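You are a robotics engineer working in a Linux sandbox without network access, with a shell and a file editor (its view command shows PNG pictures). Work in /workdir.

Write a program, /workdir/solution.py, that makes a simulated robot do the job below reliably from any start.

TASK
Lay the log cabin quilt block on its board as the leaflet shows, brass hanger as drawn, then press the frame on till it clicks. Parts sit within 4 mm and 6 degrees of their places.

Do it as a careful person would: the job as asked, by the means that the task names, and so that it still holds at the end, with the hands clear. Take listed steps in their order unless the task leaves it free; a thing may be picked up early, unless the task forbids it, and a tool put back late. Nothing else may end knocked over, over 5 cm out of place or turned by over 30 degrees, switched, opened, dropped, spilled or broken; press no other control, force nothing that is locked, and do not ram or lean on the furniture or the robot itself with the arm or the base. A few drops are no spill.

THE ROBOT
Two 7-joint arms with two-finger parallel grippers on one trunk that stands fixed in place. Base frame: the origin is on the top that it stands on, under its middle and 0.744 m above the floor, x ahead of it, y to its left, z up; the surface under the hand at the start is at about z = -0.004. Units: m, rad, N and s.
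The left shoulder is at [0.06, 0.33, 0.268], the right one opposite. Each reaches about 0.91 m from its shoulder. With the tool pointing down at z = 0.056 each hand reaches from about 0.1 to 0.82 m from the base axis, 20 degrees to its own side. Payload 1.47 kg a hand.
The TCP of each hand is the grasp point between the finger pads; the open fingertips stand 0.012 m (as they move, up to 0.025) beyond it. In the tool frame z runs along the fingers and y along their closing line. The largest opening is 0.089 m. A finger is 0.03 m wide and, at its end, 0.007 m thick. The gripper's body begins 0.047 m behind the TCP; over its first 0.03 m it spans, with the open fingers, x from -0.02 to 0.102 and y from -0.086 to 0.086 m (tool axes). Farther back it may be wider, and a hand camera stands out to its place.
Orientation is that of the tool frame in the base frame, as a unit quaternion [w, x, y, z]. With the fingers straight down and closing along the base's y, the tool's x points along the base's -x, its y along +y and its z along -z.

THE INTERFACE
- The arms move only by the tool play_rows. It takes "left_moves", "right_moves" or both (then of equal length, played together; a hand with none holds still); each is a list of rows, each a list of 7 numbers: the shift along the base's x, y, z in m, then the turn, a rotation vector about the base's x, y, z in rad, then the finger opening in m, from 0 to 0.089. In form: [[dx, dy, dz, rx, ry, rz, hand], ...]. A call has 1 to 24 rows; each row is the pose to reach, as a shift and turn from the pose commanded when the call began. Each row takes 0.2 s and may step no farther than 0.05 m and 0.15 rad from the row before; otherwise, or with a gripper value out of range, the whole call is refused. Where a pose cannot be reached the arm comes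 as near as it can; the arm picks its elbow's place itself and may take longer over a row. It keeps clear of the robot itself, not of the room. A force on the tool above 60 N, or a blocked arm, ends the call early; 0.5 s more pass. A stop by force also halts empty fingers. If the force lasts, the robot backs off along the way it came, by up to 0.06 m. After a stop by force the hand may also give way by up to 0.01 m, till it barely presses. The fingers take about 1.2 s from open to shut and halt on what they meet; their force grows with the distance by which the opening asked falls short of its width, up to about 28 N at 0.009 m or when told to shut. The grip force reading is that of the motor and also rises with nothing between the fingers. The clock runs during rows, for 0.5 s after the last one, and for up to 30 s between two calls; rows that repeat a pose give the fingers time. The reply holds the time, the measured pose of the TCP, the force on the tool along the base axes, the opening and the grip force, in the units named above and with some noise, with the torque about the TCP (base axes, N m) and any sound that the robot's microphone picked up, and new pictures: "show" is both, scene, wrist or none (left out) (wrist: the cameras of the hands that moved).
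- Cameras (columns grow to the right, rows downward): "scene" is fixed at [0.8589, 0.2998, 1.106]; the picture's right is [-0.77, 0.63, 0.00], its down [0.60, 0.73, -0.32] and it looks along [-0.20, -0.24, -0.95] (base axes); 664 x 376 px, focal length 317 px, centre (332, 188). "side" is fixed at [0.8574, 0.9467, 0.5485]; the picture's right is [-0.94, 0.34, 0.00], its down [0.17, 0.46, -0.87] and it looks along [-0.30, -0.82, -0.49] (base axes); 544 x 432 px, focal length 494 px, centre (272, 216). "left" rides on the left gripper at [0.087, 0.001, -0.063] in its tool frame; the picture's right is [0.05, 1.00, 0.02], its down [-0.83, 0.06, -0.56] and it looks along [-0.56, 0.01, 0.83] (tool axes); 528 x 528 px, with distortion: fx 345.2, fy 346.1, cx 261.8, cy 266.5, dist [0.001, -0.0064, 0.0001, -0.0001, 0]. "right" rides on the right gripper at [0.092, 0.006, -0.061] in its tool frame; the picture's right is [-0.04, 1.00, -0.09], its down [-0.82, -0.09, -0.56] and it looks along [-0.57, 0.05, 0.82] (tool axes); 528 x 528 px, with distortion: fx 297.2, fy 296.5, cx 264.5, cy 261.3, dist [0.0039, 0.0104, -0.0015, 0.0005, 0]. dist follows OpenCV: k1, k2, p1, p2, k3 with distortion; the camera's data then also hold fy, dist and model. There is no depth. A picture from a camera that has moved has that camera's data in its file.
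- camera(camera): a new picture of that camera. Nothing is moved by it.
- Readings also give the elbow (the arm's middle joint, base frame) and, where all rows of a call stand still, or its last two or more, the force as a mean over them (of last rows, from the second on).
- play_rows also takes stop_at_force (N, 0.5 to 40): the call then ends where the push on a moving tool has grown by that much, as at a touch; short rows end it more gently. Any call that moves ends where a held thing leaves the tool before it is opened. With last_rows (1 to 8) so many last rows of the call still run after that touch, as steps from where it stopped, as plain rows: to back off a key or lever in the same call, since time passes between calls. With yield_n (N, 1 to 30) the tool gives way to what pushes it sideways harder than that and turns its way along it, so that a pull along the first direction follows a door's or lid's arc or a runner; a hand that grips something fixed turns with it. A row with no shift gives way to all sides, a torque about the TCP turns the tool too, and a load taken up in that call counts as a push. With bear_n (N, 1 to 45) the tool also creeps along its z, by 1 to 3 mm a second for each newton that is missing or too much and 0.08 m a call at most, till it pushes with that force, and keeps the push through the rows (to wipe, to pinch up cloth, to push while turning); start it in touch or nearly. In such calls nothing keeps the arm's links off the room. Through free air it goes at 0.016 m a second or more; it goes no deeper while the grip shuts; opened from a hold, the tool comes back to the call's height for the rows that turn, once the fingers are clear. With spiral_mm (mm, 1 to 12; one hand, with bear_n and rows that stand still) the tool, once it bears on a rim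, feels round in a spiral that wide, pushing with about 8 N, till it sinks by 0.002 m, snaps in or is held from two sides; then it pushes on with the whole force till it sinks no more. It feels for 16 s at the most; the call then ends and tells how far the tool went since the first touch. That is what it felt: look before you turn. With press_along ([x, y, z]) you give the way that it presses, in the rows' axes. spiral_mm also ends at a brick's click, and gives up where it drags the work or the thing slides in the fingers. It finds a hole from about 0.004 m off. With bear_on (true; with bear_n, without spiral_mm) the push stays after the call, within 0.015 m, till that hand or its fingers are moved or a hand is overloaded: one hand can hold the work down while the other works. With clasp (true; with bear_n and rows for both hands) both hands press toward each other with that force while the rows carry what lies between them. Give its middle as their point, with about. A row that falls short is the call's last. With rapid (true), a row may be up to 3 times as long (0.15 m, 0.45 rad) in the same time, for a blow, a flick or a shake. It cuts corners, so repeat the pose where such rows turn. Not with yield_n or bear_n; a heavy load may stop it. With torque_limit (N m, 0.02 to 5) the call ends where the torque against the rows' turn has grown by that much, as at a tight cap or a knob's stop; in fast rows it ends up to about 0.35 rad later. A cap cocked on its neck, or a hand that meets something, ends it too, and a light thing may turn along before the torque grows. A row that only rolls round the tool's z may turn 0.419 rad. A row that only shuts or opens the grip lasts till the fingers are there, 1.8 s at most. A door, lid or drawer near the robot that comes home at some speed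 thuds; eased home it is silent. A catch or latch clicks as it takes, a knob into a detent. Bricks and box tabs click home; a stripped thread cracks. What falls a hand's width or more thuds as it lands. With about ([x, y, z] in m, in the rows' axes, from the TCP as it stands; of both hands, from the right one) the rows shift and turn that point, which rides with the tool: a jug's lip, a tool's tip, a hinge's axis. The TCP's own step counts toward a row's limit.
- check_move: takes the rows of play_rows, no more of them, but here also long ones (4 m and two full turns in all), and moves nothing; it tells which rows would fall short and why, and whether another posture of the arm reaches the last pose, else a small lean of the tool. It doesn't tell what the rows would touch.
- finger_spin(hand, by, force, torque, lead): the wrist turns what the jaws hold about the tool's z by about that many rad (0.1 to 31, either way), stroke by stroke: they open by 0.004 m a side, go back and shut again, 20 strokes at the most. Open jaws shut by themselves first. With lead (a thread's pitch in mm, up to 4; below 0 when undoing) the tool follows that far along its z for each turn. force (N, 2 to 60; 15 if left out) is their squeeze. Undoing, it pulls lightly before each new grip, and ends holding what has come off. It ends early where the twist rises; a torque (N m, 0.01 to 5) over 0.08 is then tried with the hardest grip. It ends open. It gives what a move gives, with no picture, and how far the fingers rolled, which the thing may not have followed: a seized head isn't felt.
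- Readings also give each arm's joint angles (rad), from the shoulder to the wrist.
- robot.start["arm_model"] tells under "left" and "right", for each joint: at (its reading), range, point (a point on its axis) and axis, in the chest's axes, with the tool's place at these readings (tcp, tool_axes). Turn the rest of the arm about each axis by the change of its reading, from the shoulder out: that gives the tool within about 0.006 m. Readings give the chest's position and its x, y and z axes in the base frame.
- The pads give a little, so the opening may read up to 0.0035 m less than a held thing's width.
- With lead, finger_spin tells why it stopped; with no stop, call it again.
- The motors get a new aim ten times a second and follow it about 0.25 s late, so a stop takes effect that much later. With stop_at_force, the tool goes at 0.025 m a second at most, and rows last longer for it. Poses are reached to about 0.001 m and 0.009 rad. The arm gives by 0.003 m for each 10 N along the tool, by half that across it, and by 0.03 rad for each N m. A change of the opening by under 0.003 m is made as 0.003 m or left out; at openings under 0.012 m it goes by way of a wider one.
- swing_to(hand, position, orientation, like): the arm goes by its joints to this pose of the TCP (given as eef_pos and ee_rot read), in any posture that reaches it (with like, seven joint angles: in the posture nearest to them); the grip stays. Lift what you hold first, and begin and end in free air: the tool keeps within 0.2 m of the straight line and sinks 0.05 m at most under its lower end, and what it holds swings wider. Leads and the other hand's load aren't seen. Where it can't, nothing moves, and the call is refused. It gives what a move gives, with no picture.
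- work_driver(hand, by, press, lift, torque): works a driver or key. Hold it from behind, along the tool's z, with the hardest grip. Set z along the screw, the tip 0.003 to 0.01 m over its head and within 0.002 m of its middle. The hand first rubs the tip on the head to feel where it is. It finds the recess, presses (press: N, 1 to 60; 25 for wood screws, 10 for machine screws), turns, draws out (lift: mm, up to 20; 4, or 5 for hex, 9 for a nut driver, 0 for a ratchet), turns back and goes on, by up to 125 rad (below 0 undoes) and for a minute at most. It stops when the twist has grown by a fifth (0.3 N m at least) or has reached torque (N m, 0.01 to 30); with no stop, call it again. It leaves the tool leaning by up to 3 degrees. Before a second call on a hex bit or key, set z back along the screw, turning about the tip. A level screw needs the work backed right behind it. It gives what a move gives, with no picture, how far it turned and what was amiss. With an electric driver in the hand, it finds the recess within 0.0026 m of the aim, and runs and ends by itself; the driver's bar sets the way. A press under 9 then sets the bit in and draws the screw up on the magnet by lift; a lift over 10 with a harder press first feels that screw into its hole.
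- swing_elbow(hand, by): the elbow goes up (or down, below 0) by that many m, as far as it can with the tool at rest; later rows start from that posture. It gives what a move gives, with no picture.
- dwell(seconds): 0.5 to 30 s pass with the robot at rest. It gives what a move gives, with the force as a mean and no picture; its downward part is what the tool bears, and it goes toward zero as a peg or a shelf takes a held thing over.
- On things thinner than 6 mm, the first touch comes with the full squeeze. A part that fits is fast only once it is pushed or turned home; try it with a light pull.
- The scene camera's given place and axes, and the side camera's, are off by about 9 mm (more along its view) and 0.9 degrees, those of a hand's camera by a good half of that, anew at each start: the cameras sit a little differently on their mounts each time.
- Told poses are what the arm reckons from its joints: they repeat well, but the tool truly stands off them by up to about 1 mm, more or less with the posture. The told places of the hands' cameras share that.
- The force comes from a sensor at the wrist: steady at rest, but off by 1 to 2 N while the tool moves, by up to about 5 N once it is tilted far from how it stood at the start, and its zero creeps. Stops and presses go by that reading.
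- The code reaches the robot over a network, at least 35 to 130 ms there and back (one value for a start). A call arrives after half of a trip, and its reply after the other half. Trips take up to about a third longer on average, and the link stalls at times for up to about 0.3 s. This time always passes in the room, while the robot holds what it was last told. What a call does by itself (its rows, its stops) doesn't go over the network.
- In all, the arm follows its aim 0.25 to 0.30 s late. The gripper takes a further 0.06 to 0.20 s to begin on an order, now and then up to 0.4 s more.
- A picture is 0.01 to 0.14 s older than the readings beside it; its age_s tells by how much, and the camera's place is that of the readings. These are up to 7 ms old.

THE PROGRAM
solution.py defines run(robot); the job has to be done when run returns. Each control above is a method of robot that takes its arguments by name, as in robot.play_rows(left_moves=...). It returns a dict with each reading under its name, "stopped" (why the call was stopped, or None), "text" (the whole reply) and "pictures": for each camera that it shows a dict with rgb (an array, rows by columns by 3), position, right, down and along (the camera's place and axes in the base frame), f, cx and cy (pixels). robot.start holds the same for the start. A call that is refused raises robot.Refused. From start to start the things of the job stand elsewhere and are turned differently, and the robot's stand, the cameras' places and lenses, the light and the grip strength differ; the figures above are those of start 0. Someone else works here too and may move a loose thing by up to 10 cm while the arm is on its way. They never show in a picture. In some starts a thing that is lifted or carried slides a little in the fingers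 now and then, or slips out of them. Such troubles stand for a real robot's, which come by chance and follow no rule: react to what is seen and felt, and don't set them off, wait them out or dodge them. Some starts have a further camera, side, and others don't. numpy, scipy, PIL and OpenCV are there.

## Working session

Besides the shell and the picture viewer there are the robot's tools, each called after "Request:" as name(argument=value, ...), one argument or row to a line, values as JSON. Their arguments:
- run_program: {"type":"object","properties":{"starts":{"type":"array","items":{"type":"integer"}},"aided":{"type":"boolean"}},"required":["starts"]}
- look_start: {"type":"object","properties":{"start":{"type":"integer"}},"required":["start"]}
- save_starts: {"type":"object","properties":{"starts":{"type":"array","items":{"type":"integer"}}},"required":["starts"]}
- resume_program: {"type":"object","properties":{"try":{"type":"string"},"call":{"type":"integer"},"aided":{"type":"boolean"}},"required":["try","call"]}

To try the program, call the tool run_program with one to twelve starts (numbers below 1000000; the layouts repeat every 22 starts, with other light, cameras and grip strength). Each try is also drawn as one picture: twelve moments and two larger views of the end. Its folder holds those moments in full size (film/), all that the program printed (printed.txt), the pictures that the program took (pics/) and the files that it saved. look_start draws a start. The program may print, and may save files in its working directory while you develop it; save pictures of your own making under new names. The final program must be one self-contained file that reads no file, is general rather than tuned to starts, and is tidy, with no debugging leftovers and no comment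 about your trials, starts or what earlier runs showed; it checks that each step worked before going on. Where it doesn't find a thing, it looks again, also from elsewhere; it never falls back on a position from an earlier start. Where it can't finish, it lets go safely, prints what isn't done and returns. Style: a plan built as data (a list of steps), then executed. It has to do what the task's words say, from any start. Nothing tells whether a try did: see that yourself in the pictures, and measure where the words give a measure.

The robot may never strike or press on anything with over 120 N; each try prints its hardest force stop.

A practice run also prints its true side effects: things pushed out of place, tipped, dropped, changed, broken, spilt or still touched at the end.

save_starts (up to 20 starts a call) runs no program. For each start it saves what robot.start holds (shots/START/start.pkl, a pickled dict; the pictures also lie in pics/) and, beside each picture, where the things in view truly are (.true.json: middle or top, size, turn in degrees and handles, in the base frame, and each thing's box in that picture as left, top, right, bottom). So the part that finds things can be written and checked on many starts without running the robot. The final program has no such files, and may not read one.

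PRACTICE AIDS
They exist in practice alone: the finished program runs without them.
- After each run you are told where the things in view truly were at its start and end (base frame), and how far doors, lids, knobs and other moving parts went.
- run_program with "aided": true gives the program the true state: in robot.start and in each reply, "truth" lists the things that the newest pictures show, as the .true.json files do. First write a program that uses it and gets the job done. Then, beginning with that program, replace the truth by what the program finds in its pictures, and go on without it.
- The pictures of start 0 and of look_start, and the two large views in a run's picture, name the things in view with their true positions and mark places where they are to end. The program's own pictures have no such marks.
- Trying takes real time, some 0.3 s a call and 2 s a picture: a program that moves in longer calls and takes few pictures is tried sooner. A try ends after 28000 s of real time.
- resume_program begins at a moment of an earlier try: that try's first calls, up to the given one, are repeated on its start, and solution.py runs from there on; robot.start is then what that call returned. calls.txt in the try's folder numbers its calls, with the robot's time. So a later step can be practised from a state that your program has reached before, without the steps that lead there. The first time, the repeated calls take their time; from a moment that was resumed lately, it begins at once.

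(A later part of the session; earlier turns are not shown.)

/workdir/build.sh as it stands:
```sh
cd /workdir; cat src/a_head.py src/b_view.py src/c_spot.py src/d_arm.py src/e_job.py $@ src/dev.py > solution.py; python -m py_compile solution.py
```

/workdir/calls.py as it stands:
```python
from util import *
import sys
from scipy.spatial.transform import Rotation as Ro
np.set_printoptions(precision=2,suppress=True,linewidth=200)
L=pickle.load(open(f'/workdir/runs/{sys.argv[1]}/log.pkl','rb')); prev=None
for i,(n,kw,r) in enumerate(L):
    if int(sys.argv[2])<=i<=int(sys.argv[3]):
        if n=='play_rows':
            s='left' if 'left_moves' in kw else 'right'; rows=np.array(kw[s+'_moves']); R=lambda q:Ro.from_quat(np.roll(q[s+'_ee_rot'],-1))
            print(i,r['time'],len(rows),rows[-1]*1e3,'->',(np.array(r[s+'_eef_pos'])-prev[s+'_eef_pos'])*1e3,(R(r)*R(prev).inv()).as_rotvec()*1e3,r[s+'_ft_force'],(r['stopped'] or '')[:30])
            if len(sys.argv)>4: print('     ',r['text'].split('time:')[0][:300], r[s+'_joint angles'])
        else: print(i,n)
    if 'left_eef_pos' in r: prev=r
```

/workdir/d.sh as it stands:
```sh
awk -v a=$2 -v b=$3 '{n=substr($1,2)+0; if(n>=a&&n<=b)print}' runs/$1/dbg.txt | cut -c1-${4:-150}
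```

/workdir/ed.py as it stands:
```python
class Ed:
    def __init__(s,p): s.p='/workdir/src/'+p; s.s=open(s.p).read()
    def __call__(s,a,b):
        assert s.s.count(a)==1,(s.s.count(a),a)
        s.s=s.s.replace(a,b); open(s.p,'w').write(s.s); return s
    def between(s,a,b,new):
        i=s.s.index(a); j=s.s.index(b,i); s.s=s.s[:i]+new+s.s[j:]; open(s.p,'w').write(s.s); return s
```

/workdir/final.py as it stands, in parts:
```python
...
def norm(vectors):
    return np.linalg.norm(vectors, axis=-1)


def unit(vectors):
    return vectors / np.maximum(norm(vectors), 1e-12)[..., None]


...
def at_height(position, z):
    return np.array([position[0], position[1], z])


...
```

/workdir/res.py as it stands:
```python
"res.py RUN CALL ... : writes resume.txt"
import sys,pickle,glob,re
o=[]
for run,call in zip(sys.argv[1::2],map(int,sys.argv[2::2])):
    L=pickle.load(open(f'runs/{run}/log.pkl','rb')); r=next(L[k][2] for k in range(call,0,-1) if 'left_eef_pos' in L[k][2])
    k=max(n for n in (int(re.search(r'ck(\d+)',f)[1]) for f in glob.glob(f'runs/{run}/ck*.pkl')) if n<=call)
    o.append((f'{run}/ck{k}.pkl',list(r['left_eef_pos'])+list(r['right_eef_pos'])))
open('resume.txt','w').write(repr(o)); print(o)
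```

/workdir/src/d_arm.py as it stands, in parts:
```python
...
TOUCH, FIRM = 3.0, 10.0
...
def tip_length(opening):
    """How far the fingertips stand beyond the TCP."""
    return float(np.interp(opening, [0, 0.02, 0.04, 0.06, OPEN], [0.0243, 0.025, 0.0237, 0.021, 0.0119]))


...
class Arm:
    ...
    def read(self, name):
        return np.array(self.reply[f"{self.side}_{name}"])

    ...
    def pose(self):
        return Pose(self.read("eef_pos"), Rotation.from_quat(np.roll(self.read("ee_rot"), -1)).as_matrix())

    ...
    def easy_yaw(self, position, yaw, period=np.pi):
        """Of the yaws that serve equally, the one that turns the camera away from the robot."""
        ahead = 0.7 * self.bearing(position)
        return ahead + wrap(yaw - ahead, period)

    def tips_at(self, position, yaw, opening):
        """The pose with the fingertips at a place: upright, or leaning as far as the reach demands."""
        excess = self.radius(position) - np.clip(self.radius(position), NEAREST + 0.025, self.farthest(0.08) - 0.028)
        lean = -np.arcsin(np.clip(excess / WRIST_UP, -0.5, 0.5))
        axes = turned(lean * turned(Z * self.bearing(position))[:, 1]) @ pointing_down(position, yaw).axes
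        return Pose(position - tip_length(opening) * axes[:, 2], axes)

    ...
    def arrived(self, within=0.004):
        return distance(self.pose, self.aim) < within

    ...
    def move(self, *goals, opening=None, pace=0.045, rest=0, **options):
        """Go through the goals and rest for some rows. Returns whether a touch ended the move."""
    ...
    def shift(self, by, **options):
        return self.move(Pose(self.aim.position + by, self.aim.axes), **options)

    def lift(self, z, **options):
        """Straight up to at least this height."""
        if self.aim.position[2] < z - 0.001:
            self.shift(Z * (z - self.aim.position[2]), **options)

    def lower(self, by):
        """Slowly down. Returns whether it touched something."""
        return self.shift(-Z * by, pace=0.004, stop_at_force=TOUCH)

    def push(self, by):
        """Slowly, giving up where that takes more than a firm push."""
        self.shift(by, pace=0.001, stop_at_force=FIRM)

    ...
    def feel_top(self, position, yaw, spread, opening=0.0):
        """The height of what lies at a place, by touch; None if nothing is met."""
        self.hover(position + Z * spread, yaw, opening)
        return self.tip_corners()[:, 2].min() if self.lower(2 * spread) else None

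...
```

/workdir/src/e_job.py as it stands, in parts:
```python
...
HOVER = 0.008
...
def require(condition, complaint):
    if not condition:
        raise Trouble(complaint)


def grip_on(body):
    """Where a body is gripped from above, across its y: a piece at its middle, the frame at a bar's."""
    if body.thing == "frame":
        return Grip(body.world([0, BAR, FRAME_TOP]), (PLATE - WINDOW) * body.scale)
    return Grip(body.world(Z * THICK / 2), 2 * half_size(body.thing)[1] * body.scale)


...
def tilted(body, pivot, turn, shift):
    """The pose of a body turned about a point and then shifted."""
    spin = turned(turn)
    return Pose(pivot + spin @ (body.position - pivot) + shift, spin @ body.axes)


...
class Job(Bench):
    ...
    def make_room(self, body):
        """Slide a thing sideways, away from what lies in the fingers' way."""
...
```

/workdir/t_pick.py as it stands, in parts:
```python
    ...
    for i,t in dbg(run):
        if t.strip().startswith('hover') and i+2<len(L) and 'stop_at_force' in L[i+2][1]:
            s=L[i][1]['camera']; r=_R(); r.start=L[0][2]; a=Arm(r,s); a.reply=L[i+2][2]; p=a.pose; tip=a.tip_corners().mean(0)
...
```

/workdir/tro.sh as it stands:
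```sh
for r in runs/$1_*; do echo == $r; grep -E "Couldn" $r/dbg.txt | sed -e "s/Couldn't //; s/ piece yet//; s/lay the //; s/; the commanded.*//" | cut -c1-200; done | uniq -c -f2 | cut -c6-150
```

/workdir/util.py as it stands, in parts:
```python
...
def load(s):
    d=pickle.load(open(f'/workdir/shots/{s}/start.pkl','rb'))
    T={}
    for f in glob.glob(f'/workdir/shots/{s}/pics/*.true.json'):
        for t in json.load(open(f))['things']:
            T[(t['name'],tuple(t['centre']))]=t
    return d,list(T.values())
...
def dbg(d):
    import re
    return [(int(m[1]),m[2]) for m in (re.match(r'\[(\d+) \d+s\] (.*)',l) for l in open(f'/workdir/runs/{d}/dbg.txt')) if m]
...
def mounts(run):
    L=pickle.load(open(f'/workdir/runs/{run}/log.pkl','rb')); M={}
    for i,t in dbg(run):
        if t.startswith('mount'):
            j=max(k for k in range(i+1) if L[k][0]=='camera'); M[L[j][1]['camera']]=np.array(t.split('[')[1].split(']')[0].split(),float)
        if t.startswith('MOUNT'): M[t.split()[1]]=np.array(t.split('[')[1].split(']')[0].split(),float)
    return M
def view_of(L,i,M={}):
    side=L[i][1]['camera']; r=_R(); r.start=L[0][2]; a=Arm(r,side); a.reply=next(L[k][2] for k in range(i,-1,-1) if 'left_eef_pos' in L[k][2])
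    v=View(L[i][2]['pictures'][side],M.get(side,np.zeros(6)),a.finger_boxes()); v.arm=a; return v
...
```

View /workdir/v/b.png

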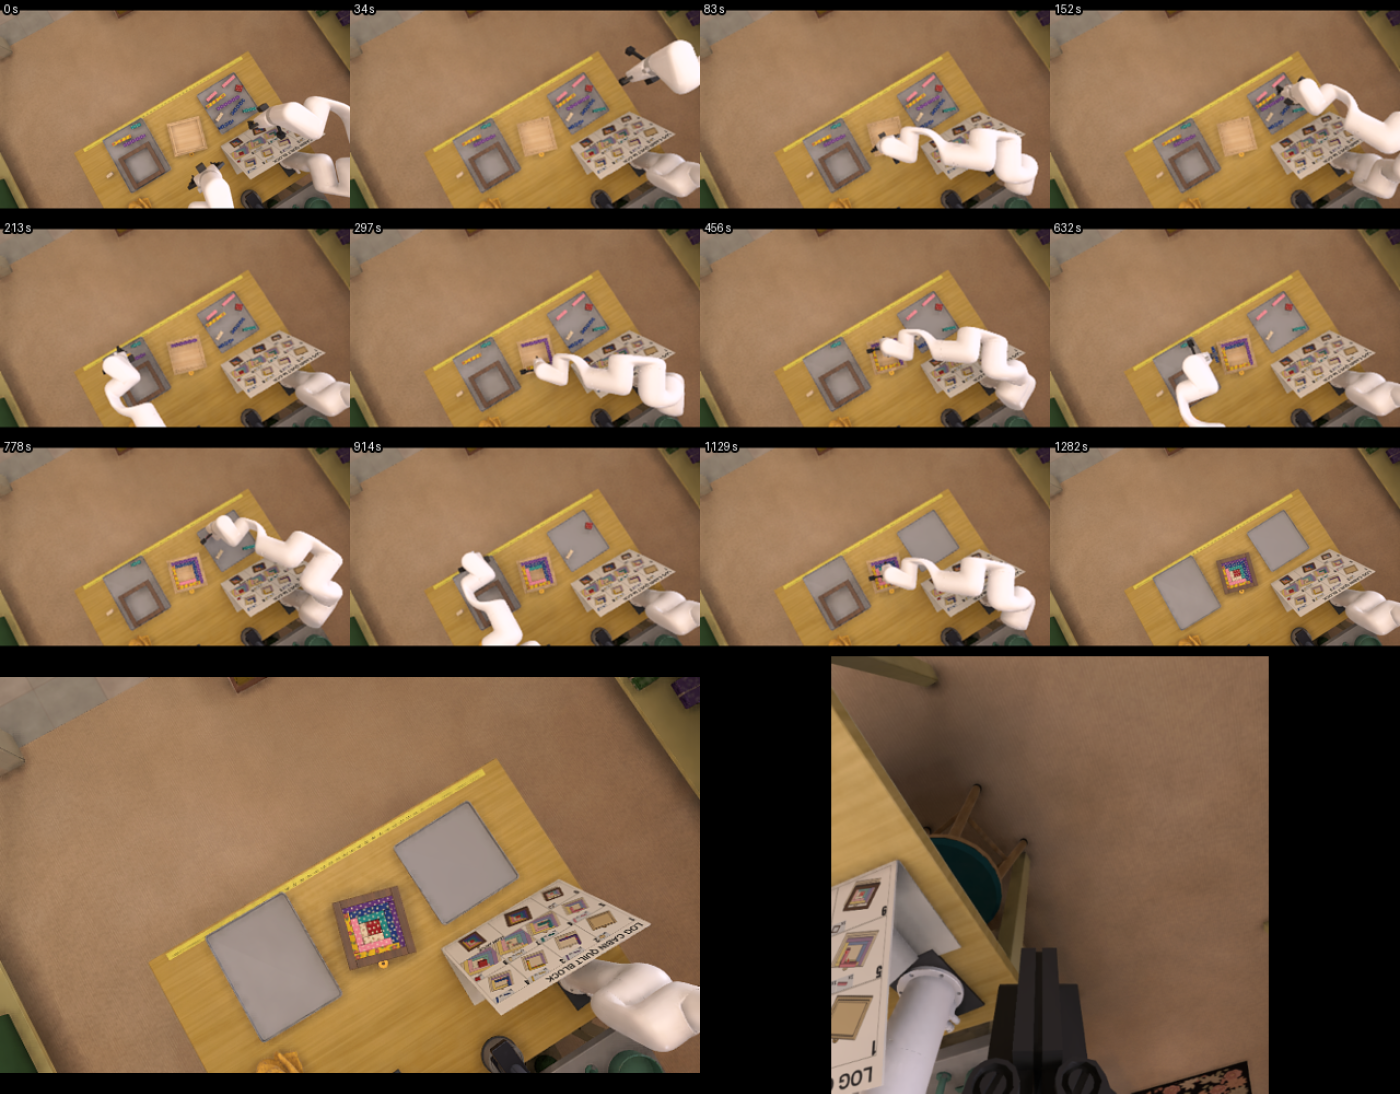

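```bash
cd /workdir; python calls.py 030_start22 418 422 | cut -c1-170; python calls.py 030_start22 450 456 | cut -c1-170; cat > t_out.py <<'E'
from util import *
import sys
np.set_printoptions(precision=1,suppress=True,linewidth=200)
R=[]
for run in sys.argv[1:]:
    run=run.split('/')[-1]; L=pickle.load(open(f'runs/{run}/log.pkl','rb'))
    for i,t in dbg(run):
        if t.startswith('LAY'): nm=t[4:-6]
        if t.strip().startswith('down') and nm and L[i+2][1].get('stop_at_force')==10:
            kw,r,p=L[i+2][1],L[i+2][2],L[i+1][2]; s='left' if 'left_moves' in kw else 'right'; c=np.array(kw[s+'_moves'][-1][:3]); d=np.subtract(r[s+'_eef_pos'],p[s+'_eef_pos'])
            R.append((np.linalg.norm(d-c)*1e3,run,i+2,nm,(d-c)*1e3,r[s+'_ft_force'],r[s+'_torque'],bool(r['stopped'])))
R.sort(key=lambda r:-r[0]); print(len(R),np.percentile([r[0] for r in R],[50,90]))
for r in R[:10]: print(*r[1:])
E
python t_out.py runs/030_* runs/023_*
```

```text
418 669.8 6 [ 0.36 -5.49  0.   -0.   -0.   -0.   13.66] -> [ 0.1 -4.2  0.9] [ 4.39 -4.21  2.64] [-0.1, 3.3, -0.1] 
419 670.9 2 [-0.14  2.07 -0.    0.    0.    0.   13.66] -> [ 0.   0.4 -0.5] [-4.39  4.08  0.19] [-0.2, 1.3, -0.2] 
420 673.4 14 [ -0.16   2.4  -19.84 -66.52  -4.39  -0.    13.66] -> [ 1.3  2.5 -9.6] [-65.03  -2.33  -1.42] [2.0, 1.4, 0.6] stopped in row 10 (right hand)
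421 674.5 2 [-0.   -0.    1.    0.   -0.    0.   13.66] -> [-0.6  0.2  1.4] [-1.36 -1.46 -0.01] [1.9, 0.7, 0.9] 
422 676.3 6 [-5.49 -0.36  0.    0.    0.    0.   13.66] -> [-1.6 -0.3  2.7] [ 1.67 -7.02 -0.07] [6.6, -0.1, 4.2] 
450 722.1 6 [ 0.36 -5.49  0.   -0.    0.    0.   13.66] -> [ 0.  -4.   0.4] [ 4.29 -1.27 -0.04] [0.0, 3.0, 0.1] 
451 723.1 2 [-0.17  2.62  0.    0.    0.   -0.   13.66] -> [-0.2  0.5 -1.2] [-4.29  1.27  0.04] [-0.2, 0.1, -0.2] 
452 725.5 14 [ -0.16   2.38 -19.8  -66.52  -4.41  -0.    13.66] -> [ 0.8  2.7 -7.5] [-64.91  -5.04  -1.55] [-0.4, 0.0, 0.6] stopped in row 9 (right hand):
453 726.6 2 [ 0.    0.    1.   -0.   -0.   -0.   13.66] -> [-0.4 -0.1  0.9] [0. 0. 0.] [-0.3, 0.0, -0.2] 
454 728.4 6 [-5.49 -0.36  0.   -0.   -0.    0.   13.66] -> [-4.6  0.   1. ] [ 0.19 -5.66 -1.35] [2.6, 0.4, 0.6] 
455 729.8 3 [-0.   0.   0.   0.   0.   0.  25.8] -> [-0.8 -0.2 -1.1] [-0.28  8.48 -0.02] [0.0, 0.2, 0.0] 
456 731.0 3 [-0.01  0.12 25.   -0.    0.    0.   25.8 ] -> [-0.5  0.3 25.4] [0. 0. 0.] [-0.1, 0.2, -0.1] 
197 [1.2 2.1]
030_start22 390 pink 5 x 1 [ 3.7 -0.   3.1] [4.6, 1.3, 2.5] [0.07, -0.12, -0.07] False
030_start22 422 pink 5 x 1 [3.9 0.1 2.7] [6.6, -0.1, 4.2] [-0.06, -0.11, 0.12] False
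023_start12 706 cream 3 x 1 [2.3 1.5 0.4] [2.4, 2.3, -0.4] [-0.02, -0.14, -0.09] False
030_start22 352 blue 5 x 1 [-0.6  2.6  0.4] [0.4, 3.1, 0.0] [0.16, -0.07, 0.08] False
023_start12 555 pink 4 x 1 [ 1.4 -1.8  1. ] [1.7, -2.1, -0.1] [-0.09, -0.09, -0.04] False
023_start20 466 teal 3 x 1 [-0.1  2.4  0.6] [0.4, 3.1, -0.7] [0.0, -0.04, -0.06] False
030_start24 614 cream 3 x 1 [1.9 1.4 0.6] [2.8, 1.4, 0.2] [0.07, -0.06, 0.01] False
023_start15 397 blue 5 x 1 [-1.4  1.9  0.2] [-4.4, 3.6, 2.8] [0.06, 0.18, -0.07] False
030_start27 449 teal 4 x 1 [-1.8  1.6 -0.2] [-1.9, 1.9, 0.4] [-0.02, 0.1, -0.06] False
030_start22 101 purple 8 x 1 [-2.3  0.1 -0.6] [-4.3, -0.9, 0.8] [0.0, 0.07, 0.05] False
```

```bash
cd /workdir && python - <<'E'
from ed import Ed
a=Ed('d_arm.py')
a('''TOUCH, FIRM = 3.0, 10.0
''','''TOUCH, FIRM = 3.0, 10.0
GIVE_PER_NEWTON = 0.0005
''')
a('''    def arrived(self, within=0.004):''','''    def arrived(self, within):''')
a('''            if stopped or "out of reach" in self.reply["text"] or not self.arrived():
''','''            give = GIVE_PER_NEWTON * options.get("stop_at_force", 0)
            if stopped or "out of reach" in self.reply["text"] or not self.arrived(within=0.004 + give):
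''')
a('''    def drag(self, *shifts):''','''    def resting_side(self):
        """The way from between the fingers to the one that rests on something, felt by a light press."""
        def twist():
            return self.read("torque") - np.cross(tip_length(self.gap) * self.pose.axes[:, 2], self.read("ft_force"))

        self.push(-Z * 0.003)
        pressed, across = twist(), self.pose.axes[:, 1]
        self.shift(Z * 0.01, rest=1)
        print("   rests", np.cross(Z, pressed - twist()) @ across)  # DEV
        return across if np.cross(Z, pressed - twist()) @ across > 0 else -across

    def drag(self, *shifts):''')
a('def twist():','def torque():'); a('pressed, across = twist(),','pressed, across = torque(),'); a('print("   rests", np.cross(Z, pressed - twist())','print("   rests", np.cross(Z, pressed - torque())'); a('if np.cross(Z, pressed - twist())','if np.cross(Z, pressed - torque())')
e=Ed('e_job.py')
e.between('    def make_room(self, body):','    def recover','''    def make_room(self, body):
        """Slide a thing away from what a finger has landed on: by its side, or every third time by its top."""
        arm, grip = self.arm, grip_on(body)
        away, yaw = -unit(at_height(arm.resting_side(), 0.0)), arm.easy_yaw(grip.point, body.yaw)
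        print("   room", away)  # DEV
        if self.failures % 3 == 2:
            require(arm.feel_top(grip.point, yaw, HOVER) is not None, "nothing was felt there")
            arm.drag(0.022 * away, -0.011 * away)
            return
        # With the hand leaning, the edge of a fingertip gets into a gap that is too narrow for the finger.
        opening, above = grip.width + 0.008, grip.point + Z * 0.02
        upright = arm.tips_at(above, yaw, opening)
        arm.lift(upright.position[2])
        arm.move(tilted(upright, above - away * opening / 2, RAKE * np.cross(Z, away), 0), opening=opening, rest=2)
        arm.lower(0.0225)
        arm.drag(0.012 * away)

''')
e('''TIP_OVER = 0.85
''','''TIP_OVER = 0.85
RAKE = 0.3
''')
e('''"""The pose of a body turned about a point and then shifted."""''','''"""The pose of a body or tool that is turned about a point and then shifted."""''')
E
sed -n '/def hover/,/def feel_top/p' src/d_arm.py; python res.py 030_start25 126 030_start27 $(grep "LAY cream 2" runs/030_start27/dbg.txt | head -1 | cut -c2-4); sh build.sh
```

```text
    def hover(self, position, yaw, opening):
        """Bring the fingertips to a place from above."""
        goal = self.tips_at(position, yaw, opening)
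        if norm((goal.position - self.aim.position)[:2]) > 0.005:
            self.lift(goal.position[2] + 0.03)
            self.travel(Pose(goal.position + Z * 0.03, goal.axes))
            self.set_fingers(opening)
        self.move(goal)
        self.set_fingers(opening)

    def feel_top(self, position, yaw, spread, opening=0.0):
[('030_start25/ck126.pkl', [0.5912, 0.1829, 0.1303, 0.3031, -0.709, 0.38]), ('030_start27/ck542.pkl', [0.3035, 0.7077, 0.3797, 0.5301, 0.0198, 0.1357])]
```

Request:
run_program(
  starts=[25,27,47,31,32,33,40,41],
  aided=true,
)

```text
start 25: the program ran to its end; ended at 1206 s after 688 calls; force stops 0; side effects: none; picture: runs/031_start25/film.png
truly, at the start (base frame, m): hearth square middle [0.665, -0.192, 0.005], turned -160.0 degrees; quilt strip middle [0.581, 0.695, 0.0], turned 164.0 degrees; quilt strip middle [0.524, -0.085, 0.005], turned 131.0 degrees; quilt strip middle [0.635, 0.446, 0.004], turned 75.0 degrees; quilt strip middle [0.517, -0.236, 0.005], turned -69.0 degrees; quilt strip middle [0.674, -0.052, 0.005], turned 77.0 degrees; quilt strip middle [0.462, -0.091, 0.005], turned -86.0 degrees; quilt strip middle [0.725, -0.175, 0.005], turned -71.0 degrees; quilt strip middle [0.624, 0.562, 0.004], turned -88.0 degrees; quilt strip middle [0.547, -0.193, 0.005], turned -58.0 degrees; quilt strip middle [0.623, -0.087, 0.005], turned -75.0 degrees; quilt strip middle [0.581, 0.462, 0.004], turned -80.0 degrees; quilt strip middle [0.588, -0.124, 0.005], turned -67.0 degrees; block frame middle [0.449, 0.479, 0.008], turned -80.0 degrees; leaflet middle [0.24, -0.147, 0.125], turned 89.0 degrees; strip tray middle [0.585, -0.141, -0.001], turned 105.0 degrees
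truly, at the end (base frame, m): hearth square middle [0.665, -0.192, 0.005], turned -160.0 degrees; quilt strip middle [0.581, 0.695, 0.0], turned 164.0 degrees; quilt strip middle [0.524, -0.085, 0.005], turned 131.0 degrees; quilt strip middle [0.636, 0.448, 0.004], turned 76.0 degrees; quilt strip middle [0.517, -0.236, 0.005], turned -69.0 degrees; quilt strip middle [0.674, -0.052, 0.005], turned 77.0 degrees; quilt strip middle [0.462, -0.091, 0.005], turned -86.0 degrees; quilt strip middle [0.725, -0.175, 0.005], turned -71.0 degrees; quilt strip middle [0.624, 0.562, 0.004], turned -88.0 degrees; quilt strip middle [0.639, 0.333, 0.002], turned 179.0 degrees; quilt strip middle [0.528, 0.212, 0.013], turned -105.0 degrees; quilt strip middle [0.562, 0.116, 0.013], turned 163.0 degrees; quilt strip middle [0.662, 0.161, 0.013], turned 73.0 degrees; block frame middle [0.449, 0.479, 0.008], turned -80.0 degrees; yellow t-shirt middle [0.188, 0.618, 0.024], its own corners (two of the hem, then the upper outer ends) [[0.266, 0.631, -0.006], [0.195, 0.615, -0.006], [0.129, 0.711, -0.007], [0.25, 0.548, -0.007]], the middle of its top edge [0.102, 0.632, -0.003], 20% lying open
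MB 401 real 1254 13 [688 1206s] Not done: lay the yellow 6 x 1 piece; lay the blue 6 x 1 p

start 27: the program ran to its end; ended at 1081 s after 709 calls; force stops 0; side effects: none; picture: runs/031_start27/film.png
truly, at the start (base frame, m): hearth square middle [0.56, -0.402, 0.009], turned -102.0 degrees; quilt strip middle [0.619, 0.418, 0.009], turned -62.0 degrees; quilt strip middle [0.456, -0.232, 0.009], turned 16.0 degrees; quilt strip middle [0.679, 0.254, 0.009], turned 83.0 degrees; quilt strip middle [0.596, -0.25, 0.009], turned 86.0 degrees; quilt strip middle [0.393, -0.356, 0.009], turned 96.0 degrees; quilt strip middle [0.61, -0.355, 0.009], turned -81.0 degrees; quilt strip middle [0.388, -0.239, 0.014], turned 100.0 degrees; quilt strip middle [0.456, -0.357, 0.009], turned 96.0 degrees; quilt strip middle [0.69, 0.387, 0.009], turned 73.0 degrees; quilt strip middle [0.631, 0.305, 0.009], turned -91.0 degrees; quilt strip middle [0.556, -0.25, 0.009], turned 92.0 degrees; quilt strip middle [0.514, -0.347, 0.009], turned 88.0 degrees; block frame middle [0.493, 0.318, 0.013], turned -96.0 degrees; leaflet middle [0.223, -0.327, 0.13], turned 85.0 degrees; strip tray middle [0.51, -0.301, 0.003], turned 89.0 degrees
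truly, at the end (base frame, m): hearth square middle [0.53, 0.02, 0.017], turned -49.0 degrees; quilt strip middle [0.551, 0.041, 0.017], turned -49.0 degrees; quilt strip middle [0.516, 0.049, 0.017], turned 41.0 degrees; quilt strip middle [0.499, 0.009, 0.017], turned -49.0 degrees; quilt strip middle [0.549, -0.002, 0.017], turned 41.0 degrees; quilt strip middle [0.566, 0.052, 0.017], turned 131.0 degrees; quilt strip middle [0.504, 0.064, 0.017], turned 41.0 degrees; quilt strip middle [0.486, -0.005, 0.017], turned -49.0 degrees; quilt strip middle [0.562, -0.016, 0.017], turned -139.0 degrees; quilt strip middle [0.58, 0.065, 0.017], turned -49.0 degrees; quilt strip middle [0.492, 0.079, 0.017], turned 41.0 degrees; quilt strip middle [0.471, -0.017, 0.017], turned -49.0 degrees; quilt strip middle [0.574, -0.031, 0.017], turned 41.0 degrees; block frame middle [0.529, 0.02, 0.02], turned -139.0 degrees; yellow t-shirt middle [0.256, 0.495, 0.029], its own corners (two of the hem, then the upper outer ends) [[0.335, 0.493, -0.001], [0.263, 0.491, -0.001], [0.215, 0.598, -0.001], [0.304, 0.414, -0.001]], the middle of its top edge [0.174, 0.525, 0.003], 20% lying open
MB 322 real 1150 2 [709 1081s] The block is laid and the frame has clicked on.

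start 47: the program ran to its end; ended at 1387 s after 801 calls; force stops 0; side effects: none; picture: runs/031_start47/film.png
truly, at the start (base frame, m): hearth square middle [0.665, -0.192, 0.005], turned -160.0 degrees; quilt strip middle [0.581, 0.695, 0.0], turned 164.0 degrees; quilt strip middle [0.524, -0.085, 0.005], turned 131.0 degrees; quilt strip middle [0.635, 0.446, 0.004], turned 75.0 degrees; quilt strip middle [0.517, -0.236, 0.005], turned -69.0 degrees; quilt strip middle [0.674, -0.052, 0.005], turned 77.0 degrees; quilt strip middle [0.462, -0.091, 0.005], turned -86.0 degrees; quilt strip middle [0.725, -0.175, 0.005], turned -71.0 degrees; quilt strip middle [0.624, 0.562, 0.004], turned -88.0 degrees; quilt strip middle [0.547, -0.193, 0.005], turned -58.0 degrees; quilt strip middle [0.623, -0.087, 0.005], turned -75.0 degrees; quilt strip middle [0.581, 0.462, 0.004], turned -80.0 degrees; quilt strip middle [0.588, -0.124, 0.005], turned -67.0 degrees; block frame middle [0.449, 0.479, 0.008], turned -80.0 degrees; leaflet middle [0.24, -0.147, 0.125], turned 89.0 degrees; backing board middle [0.58, 0.188, 0.003], turned 72.0 degrees
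truly, at the end (base frame, m): hearth square middle [0.665, -0.192, 0.005], turned -160.0 degrees; quilt strip middle [0.581, 0.695, 0.0], turned 164.0 degrees; quilt strip middle [0.524, -0.085, 0.005], turned 131.0 degrees; quilt strip middle [0.635, 0.446, 0.004], turned 75.0 degrees; quilt strip middle [0.517, -0.236, 0.005], turned -69.0 degrees; quilt strip middle [0.674, -0.052, 0.005], turned 77.0 degrees; quilt strip middle [0.462, -0.091, 0.005], turned -86.0 degrees; quilt strip middle [0.725, -0.175, 0.005], turned -71.0 degrees; quilt strip middle [0.624, 0.562, 0.004], turned -88.0 degrees; quilt strip middle [0.637, 0.338, 0.0], turned 0.0 degrees; quilt strip middle [0.528, 0.216, 0.013], turned -107.0 degrees; quilt strip middle [0.563, 0.118, 0.013], turned 163.0 degrees; quilt strip middle [0.663, 0.164, 0.013], turned 73.0 degrees; block frame middle [0.449, 0.479, 0.008], turned -80.0 degrees; yellow t-shirt middle [0.188, 0.618, 0.024], its own corners (two of the hem, then the upper outer ends) [[0.266, 0.631, -0.006], [0.195, 0.615, -0.006], [0.129, 0.711, -0.007], [0.25, 0.548, -0.007]], the middle of its top edge [0.102, 0.632, -0.003], 20% lying open
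MB 412 real 1448 17 [801 1387s] Not done: lay the yellow 6 x 1 piece; lay the blue 6 x 1 p

start 31: the program ran to its end; ended at 1168 s after 738 calls; force stops 0; side effects: none; picture: runs/031_start31/film.png
truly, at the start (base frame, m): hearth square middle [0.576, -0.261, 0.009], turned -32.0 degrees; quilt strip middle [0.606, 0.638, 0.005], turned -102.0 degrees; quilt strip middle [0.496, -0.083, 0.009], turned 48.0 degrees; quilt strip middle [0.693, 0.34, 0.009], turned 116.0 degrees; quilt strip middle [0.623, -0.13, 0.009], turned -96.0 degrees; quilt strip middle [0.42, -0.263, 0.009], turned 105.0 degrees; quilt strip middle [0.638, -0.238, 0.009], turned -80.0 degrees; quilt strip middle [0.436, -0.088, 0.009], turned 76.0 degrees; quilt strip middle [0.696, 0.459, 0.009], turned 97.0 degrees; quilt strip middle [0.484, -0.215, 0.009], turned -93.0 degrees; quilt strip middle [0.635, 0.408, 0.009], turned -96.0 degrees; quilt strip middle [0.572, -0.125, 0.009], turned -85.0 degrees; quilt strip middle [0.524, -0.172, 0.009], turned -95.0 degrees; block frame middle [0.504, 0.423, 0.012], turned 87.0 degrees; backing board middle [0.566, 0.142, 0.007], turned 84.0 degrees; leaflet middle [0.271, -0.15, 0.13], turned 83.0 degrees
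truly, at the end (base frame, m): hearth square middle [0.58, 0.138, 0.017], turned 86.0 degrees; quilt strip middle [0.581, 0.168, 0.017], turned 176.0 degrees; quilt strip middle [0.548, 0.15, 0.017], turned -94.0 degrees; quilt strip middle [0.567, 0.107, 0.017], turned 176.0 degrees; quilt strip middle [0.61, 0.135, 0.017], turned -94.0 degrees; quilt strip middle [0.583, 0.189, 0.017], turned 176.0 degrees; quilt strip middle [0.528, 0.151, 0.017], turned 86.0 degrees; quilt strip middle [0.566, 0.087, 0.017], turned 176.0 degrees; quilt strip middle [0.63, 0.133, 0.017], turned -94.0 degrees; quilt strip middle [0.584, 0.209, 0.017], turned -4.0 degrees; quilt strip middle [0.508, 0.152, 0.017], turned 86.0 degrees; quilt strip middle [0.564, 0.067, 0.017], turned 176.0 degrees; quilt strip middle [0.65, 0.132, 0.017], turned -94.0 degrees; block frame middle [0.579, 0.138, 0.021], turned 86.0 degrees; yellow t-shirt middle [0.262, 0.615, 0.029], its own corners (two of the hem, then the upper outer ends) [[0.341, 0.618, -0.001], [0.269, 0.611, -0.001], [0.215, 0.715, -0.002], [0.314, 0.537, -0.002]], the middle of its top edge [0.179, 0.64, 0.002], 20% lying open
MB 322 real 1204 1 [738 1168s] The block is laid and the frame has clicked on.

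start 32: the program ran to its end; ended at 975 s after 650 calls; force stops 0; side effects: none; picture: runs/031_start32/film.png
truly, at the start (base frame, m): hearth square middle [0.609, -0.294, 0.008], turned 117.0 degrees; quilt strip middle [0.521, 0.62, 0.004], turned 92.0 degrees; quilt strip middle [0.638, 0.367, 0.007], turned 89.0 degrees; quilt strip middle [0.502, -0.151, 0.008], turned -81.0 degrees; quilt strip middle [0.443, -0.287, 0.008], turned -101.0 degrees; quilt strip middle [0.665, -0.144, 0.008], turned -104.0 degrees; quilt strip middle [0.656, -0.267, 0.008], turned -87.0 degrees; quilt strip middle [0.449, -0.151, 0.008], turned -90.0 degrees; quilt strip middle [0.49, -0.273, 0.008], turned 83.0 degrees; quilt strip middle [0.607, 0.489, 0.007], turned -59.0 degrees; quilt strip middle [0.586, 0.38, 0.007], turned -71.0 degrees; quilt strip middle [0.596, -0.173, 0.008], turned -97.0 degrees; quilt strip middle [0.547, -0.226, 0.008], turned -95.0 degrees; block frame middle [0.432, 0.43, 0.011], turned -88.0 degrees; leaflet middle [0.236, -0.174, 0.129], turned 94.0 degrees; strip tray middle [0.554, -0.219, 0.002], turned 85.0 degrees
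truly, at the end (base frame, m): hearth square middle [0.519, 0.077, 0.015], turned 149.0 degrees; quilt strip middle [0.493, 0.092, 0.015], turned 58.0 degrees; quilt strip middle [0.495, 0.057, 0.015], turned -32.0 degrees; quilt strip middle [0.539, 0.054, 0.015], turned -122.0 degrees; quilt strip middle [0.535, 0.102, 0.015], turned 148.0 degrees; quilt strip middle [0.477, 0.103, 0.015], turned -122.0 degrees; quilt strip middle [0.485, 0.041, 0.015], turned 148.0 degrees; quilt strip middle [0.555, 0.044, 0.015], turned 58.0 degrees; quilt strip middle [0.545, 0.119, 0.015], turned -32.0 degrees; quilt strip middle [0.46, 0.113, 0.015], turned 58.0 degrees; quilt strip middle [0.474, 0.025, 0.015], turned -32.0 degrees; quilt strip middle [0.571, 0.034, 0.015], turned -122.0 degrees; quilt strip middle [0.554, 0.135, 0.015], turned 148.0 degrees; block frame middle [0.518, 0.077, 0.019], turned -122.0 degrees; yellow t-shirt middle [0.198, 0.563, 0.028], its own corners (two of the hem, then the upper outer ends) [[0.277, 0.573, -0.003], [0.206, 0.56, -0.003], [0.143, 0.659, -0.003], [0.258, 0.49, -0.003]], the middle of its top edge [0.113, 0.581, 0.001], 20% lying open
MB 319 real 1073 0 [650 974s] The block is laid and the frame has clicked on.

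start 33: the program ran to its end; ended at 1348 s after 847 calls; force stops 0; side effects: none; picture: runs/031_start33/film.png
truly, at the start (base frame, m): hearth square middle [0.568, -0.374, 0.01], turned 145.0 degrees; quilt strip middle [0.718, 0.545, 0.006], turned 61.0 degrees; quilt strip middle [0.507, -0.189, 0.01], turned 165.0 degrees; quilt strip middle [0.7, 0.275, 0.01], turned -80.0 degrees; quilt strip middle [0.669, -0.222, 0.01], turned -87.0 degrees; quilt strip middle [0.405, -0.286, 0.01], turned -103.0 degrees; quilt strip middle [0.442, -0.182, 0.01], turned -92.0 degrees; quilt strip middle [0.642, -0.347, 0.01], turned 73.0 degrees; quilt strip middle [0.696, 0.4, 0.01], turned 96.0 degrees; quilt strip middle [0.472, -0.31, 0.01], turned -112.0 degrees; quilt strip middle [0.65, 0.329, 0.01], turned -91.0 degrees; quilt strip middle [0.604, -0.25, 0.01], turned -101.0 degrees; quilt strip middle [0.543, -0.26, 0.01], turned -107.0 degrees; block frame middle [0.518, 0.378, 0.013], turned -93.0 degrees; backing board middle [0.575, 0.101, 0.008], turned 88.0 degrees; leaflet middle [0.254, -0.274, 0.13], turned 83.0 degrees
truly, at the end (base frame, m): hearth square middle [0.589, 0.095, 0.018], turned 178.0 degrees; quilt strip middle [0.59, 0.128, 0.018], turned -1.0 degrees; quilt strip middle [0.557, 0.105, 0.018], turned -91.0 degrees; quilt strip middle [0.579, 0.063, 0.018], turned -1.0 degrees; quilt strip middle [0.622, 0.094, 0.018], turned 89.0 degrees; quilt strip middle [0.591, 0.148, 0.018], turned 179.0 degrees; quilt strip middle [0.537, 0.106, 0.018], turned -91.0 degrees; quilt strip middle [0.579, 0.043, 0.018], turned -1.0 degrees; quilt strip middle [0.642, 0.094, 0.018], turned 89.0 degrees; quilt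 strip middle [0.59, 0.169, 0.018], turned 179.0 degrees; quilt strip middle [0.516, 0.107, 0.018], turned 89.0 degrees; quilt strip middle [0.578, 0.022, 0.018], turned 179.0 degrees; quilt strip middle [0.663, 0.094, 0.018], turned 89.0 degrees; block frame middle [0.589, 0.095, 0.022], turned -91.0 degrees; yellow t-shirt middle [0.27, 0.532, 0.029], its own corners (two of the hem, then the upper outer ends) [[0.35, 0.533, -0.001], [0.277, 0.528, -0.001], [0.225, 0.632, -0.002], [0.322, 0.453, -0.002]], the middle of its top edge [0.188, 0.558, 0.002], 20% lying open
MB 321 real 1416 3 [847 1348s] The block is laid and the frame has clicked on.

start 40: the program ran to its end; ended at 575 s after 354 calls; force stops 0; side effects: none; picture: runs/031_start40/film.png
truly, at the start (base frame, m): hearth square middle [0.577, -0.162, 0.005], turned -116.0 degrees; quilt strip middle [0.542, 0.613, 0.005], turned 99.0 degrees; quilt strip middle [0.462, -0.008, 0.005], turned -76.0 degrees; quilt strip middle [0.571, 0.446, 0.005], turned 90.0 degrees; quilt strip middle [0.401, -0.138, 0.005], turned -93.0 degrees; quilt strip middle [0.619, -0.016, 0.005], turned 90.0 degrees; quilt strip middle [0.426, -0.025, 0.005], turned 98.0 degrees; quilt strip middle [0.636, -0.127, 0.005], turned 81.0 degrees; quilt strip middle [0.474, -0.12, 0.005], turned -94.0 degrees; quilt strip middle [0.584, 0.563, 0.005], turned -84.0 degrees; quilt strip middle [0.561, -0.043, 0.005], turned -84.0 degrees; quilt strip middle [0.53, 0.496, 0.005], turned -89.0 degrees; quilt strip middle [0.524, -0.079, 0.005], turned -89.0 degrees; block frame middle [0.405, 0.532, 0.008], turned -89.0 degrees; strip tray middle [0.524, -0.079, -0.002], turned 91.0 degrees; leaflet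 middle [0.249, -0.178, 0.124], turned 95.0 degrees
truly, at the end (base frame, m): hearth square middle [0.578, -0.162, 0.005], turned -116.0 degrees; quilt strip middle [0.546, 0.614, 0.005], turned 99.0 degrees; quilt strip middle [0.462, -0.009, 0.005], turned -76.0 degrees; quilt strip middle [0.585, 0.449, 0.005], turned 97.0 degrees; quilt strip middle [0.401, -0.138, 0.005], turned -93.0 degrees; quilt strip middle [0.619, -0.016, 0.005], turned 90.0 degrees; quilt strip middle [0.426, -0.026, 0.005], turned 98.0 degrees; quilt strip middle [0.636, -0.127, 0.005], turned 81.0 degrees; quilt strip middle [0.474, -0.12, 0.005], turned -94.0 degrees; quilt strip middle [0.588, 0.564, 0.005], turned -84.0 degrees; quilt strip middle [0.562, -0.044, 0.005], turned -84.0 degrees; quilt strip middle [0.553, 0.499, 0.005], turned -83.0 degrees; quilt strip middle [0.589, 0.264, 0.013], turned -73.0 degrees; block frame middle [0.433, 0.525, 0.008], turned -83.0 degrees; yellow t-shirt middle [0.143, 0.664, 0.024], its own corners (two of the hem, then the upper outer ends) [[0.221, 0.675, -0.007], [0.15, 0.661, -0.007], [0.086, 0.759, -0.007], [0.203, 0.592, -0.007]], the middle of its top edge [0.057, 0.68, -0.003], 20% lying open
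MB 321 real 641 12 [354 575s] Not done: lay the purple 7 x 1 piece; lay the yellow 7 x 1

start 41: the program ran to its end; ended at 1336 s after 836 calls; force stops 0; side effects: none; picture: runs/031_start41/film.png
truly, at the start (base frame, m): hearth square middle [0.281, -0.669, 0.008], turned -96.0 degrees; quilt strip middle [0.346, 0.273, 0.005], turned -179.0 degrees; quilt strip middle [0.221, -0.486, 0.008], turned -91.0 degrees; quilt strip middle [0.345, 0.023, 0.009], turned -88.0 degrees; quilt strip middle [0.351, -0.481, 0.008], turned 83.0 degrees; quilt strip middle [0.145, -0.601, 0.008], turned 93.0 degrees; quilt strip middle [0.166, -0.481, 0.008], turned -65.0 degrees; quilt strip middle [0.345, -0.643, 0.008], turned 75.0 degrees; quilt strip middle [0.207, -0.595, 0.008], turned 78.0 degrees; quilt strip middle [0.329, 0.142, 0.009], turned -66.0 degrees; quilt strip middle [0.295, -0.51, 0.008], turned 83.0 degrees; quilt strip middle [0.297, 0.063, 0.009], turned -81.0 degrees; quilt strip middle [0.252, -0.554, 0.008], turned -97.0 degrees; block frame middle [0.16, 0.086, 0.012], turned -86.0 degrees; leaflet middle [-0.077, -0.618, 0.13], turned 88.0 degrees; backing board middle [0.291, -0.215, 0.007], turned 125.0 degrees
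truly, at the end (base frame, m): hearth square middle [0.305, -0.213, 0.016], turned -53.0 degrees; quilt strip middle [0.286, -0.191, 0.016], turned -143.0 degrees; quilt strip middle [0.276, -0.224, 0.016], turned -53.0 degrees; quilt strip middle [0.314, -0.243, 0.016], turned -143.0 degrees; quilt strip middle [0.327, -0.196, 0.016], turned 127.0 degrees; quilt strip middle [0.276, -0.175, 0.016], turned -143.0 degrees; quilt strip middle [0.261, -0.235, 0.016], turned -53.0 degrees; quilt strip middle [0.325, -0.257, 0.016], turned -143.0 degrees; quilt strip middle [0.342, -0.184, 0.016], turned 127.0 degrees; quilt strip middle [0.265, -0.16, 0.016], turned 37.0 degrees; quilt strip middle [0.246, -0.246, 0.016], turned 127.0 degrees; quilt strip middle [0.336, -0.272, 0.016], turned -143.0 degrees; quilt strip middle [0.357, -0.173, 0.016], turned -53.0 degrees; block frame middle [0.304, -0.214, 0.019], turned -53.0 degrees; strip tray middle [0.252, -0.554, 0.003], turned 83.0 degrees
MB 321 real 1440 6 [836 1335s] The block is laid and the frame has clicked on.
```

```bash
cd /workdir && sh tro.sh 031; grep -h -E "rests" runs/031_*/dbg.txt | awk '{printf "%.3f ",$4}'; echo; sh d.sh 031_start40 95 175 130 | cut -d' ' -f1,3- | grep -v -E "held|slip|fabric"; sh d.sh 031_start25 255 345 130 | cut -d' ' -f1,3- | grep -v -E "held|slip|fabric"
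```

```text
 1 == runs/031_start25
 1 [147 259s] purple 7 x 1: the fingers had no room beside it
 1 [324 545s] yellow 6 x 1: it doesn't lie in its place
 1 [348 585s] yellow 6 x 1: the fingers had no room beside it
10 [403 673s] yellow 6 x 1: the yellow 6 x 1 piece wasn't found
 1 == runs/031_start27
 1 [367 581s] pink 4 x 1: nothing was felt there
 1 [556 848s] cream 2 x 1: the fingers had no room beside it
 1 == runs/031_start31
 1 [361 576s] pink 4 x 1: the board isn't where it was
 2 == runs/031_start32
 1 [339 561s] blue 5 x 1: it slid in the fingers
 1 [584 938s] teal 3 x 1: it slid in the fingers
 1 [647 1029s] cream 3 x 1: it slid in the fingers
 1 == runs/031_start40
12 [122 214s] purple 7 x 1: the fingers had no room beside it
 1 == runs/031_start41
 1 [197 334s] yellow 6 x 1: it slid in the fingers
 1 [319 517s] blue 5 x 1: it doesn't lie in its place
 1 [600 930s] cream 2 x 1: the board isn't where it was
 2 [672 1055s] red 2 x 2: it slid in the fingers
 1 [764 1206s] set the frame on yet: it slid in the fingers
 1 == runs/031_start47
 1 [124 229s] purple 8 x 1: it didn't go in
 1 [182 311s] purple 7 x 1: the fingers had no room beside it
 1 [267 451s] yellow 7 x 1: the left arm didn't arrive (stopped in row 5 (left hand): the held thing left the tool
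 1 [285 478s] yellow 7 x 1: the left arm didn't arrive (stopped in row 6 (left hand): the held thing left the tool
 1 [347 594s] yellow 7 x 1: the fingers had no room beside it
 1 [432 731s] yellow 6 x 1: it isn't under the fingers
 1 [483 818s] yellow 6 x 1: the left arm didn't arrive (stopped in row 10 (left hand): the held thing left the tool
10 [539 908s] yellow 6 x 1: the yellow 6 x 1 piece wasn't found
-0.088 0.137 0.176 -0.086 -0.113 -0.123 -0.043 0.017 -0.155 -0.136 -0.088 -0.097 -0.115 -0.091 -0.042 -0.143 0.001 
[95    felt 0.27
[101    board [0.72, 0.72] [ 1.3724 -0.9789] 0.0033
[101    laid 0.94 [-0.0326  0.4579] -0.0002
[101 LAY purple 7 x 1 piece
[105    close left 0.99 [0.5295 0.4958 0.0045] [ 0.839   0.1448 -1.1627]
[109    top -0.14 4.3
[112    hover 0.66 2.61 [0.0072 0.507  0.    ] -0.0101
[116    rests -0.08615557505650591
[116    room [ 0.9999  0.017  -0.    ]
[122 Couldn't lay the purple 7 x 1 piece yet: the fingers had no room beside it
[123 LAY purple 7 x 1 piece
[126    close left 0.99 [0.5288 0.4957 0.004 ] [-0.6836 -0.0152 -0.3122]
[130    top 0.28 4.27
[133    hover 0.81 2.67 [-0.0165  0.2085  0.    ] 0.0032
[137    rests -0.11296279491278777
[137    room [ 0.9999  0.017  -0.    ]
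[143 Couldn't lay the purple 7 x 1 piece yet: the fingers had no room beside it
[144 LAY purple 7 x 1 piece
[146    close left 0.9 [0.5322 0.4955 0.0043] [ 3.2557 -0.0802 -0.0422]
[150    top 0.24 4.47
[153    hover 0.88 2.76 [ 0.3681 -0.3135  0.    ] -0.0037
[157    rests -0.12335651210121434
[157    room [ 0.9981  0.0622 -0.    ]
[164 Couldn't lay the purple 7 x 1 piece yet: the fingers had no room beside it
[165 LAY purple 7 x 1 piece
[167    close left 0.87 [0.5321 0.4962 0.0048] [-0.1483  0.5305  0.3232]
[171    top -0.41 4.38
[174    hover 0.91 2.8 [ 0.1078 -1.0518  0.    ] -0.0014
[258    close right 0.98 [ 0.547  -0.1948  0.0033] [-0.9803  0.423   1.3822]
[262    top 1.55 4.35
[267    spot 0.016 (array([ 0.6068, -0.0871, -0.0077]), 1.57)
[273    hover 0.67 2.54 [0.3149 0.005  0.    ] 0.0042
[276    gap 0.0204 0.0201 7.7
[281    put [ 0.6069 -0.0867  0.0117]
[290    close left 1.0 [ 0.6055 -0.0854  0.0038] [-1.3707  1.359  -0.1015]
[294    top 0.93 4.27
[297    hover 1.0 2.93 [-0.0748  0.0531  0.    ] -0.0008
[300    gap 0.0204 0.0201 8.2
[304    board [0.84] [ 0.0853 -0.2607] -0.0
[306    board [0.71] [0.0248 0.0747] -0.0
[309    pushed [2.7 0.1 0.5] 0.31
[311    down 6.84 [ 0.6  0.1 -0.2] [-0.01  0.01 -0.01] -0.29
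[313    down 10.94 [1.3 0.  0. ] [-0.03  0.01  0.02] 0.71
[315    down 4.14 [ 0.2 -0.1 -0.1] [0.02 0.03 0.  ] -0.21
[317    down 11.64 [ 0.8  0.6 -0.2] [-0.11  0.05  0.01] -0.37
[324    felt 3.71
[324 Couldn't lay the yellow 6 x 1 piece yet: it doesn't lie in its place
[325 LAY yellow 6 x 1 piece
[327    close left 0.38 [0.5916 0.242  0.0158] [-21.5748 -11.1271 -10.162 ]
[331    top -17.24 8.24
[334    spot 0.037 (array([ 0.6282,  0.3185, -0.0077]), 2.88)
[338    hover 0.29 0.16 [6.7689 4.3165 0.    ] -0.0245
[342    rests 0.13709268727684823
[342    room [ 0.3044  0.9526 -0.    ]
```

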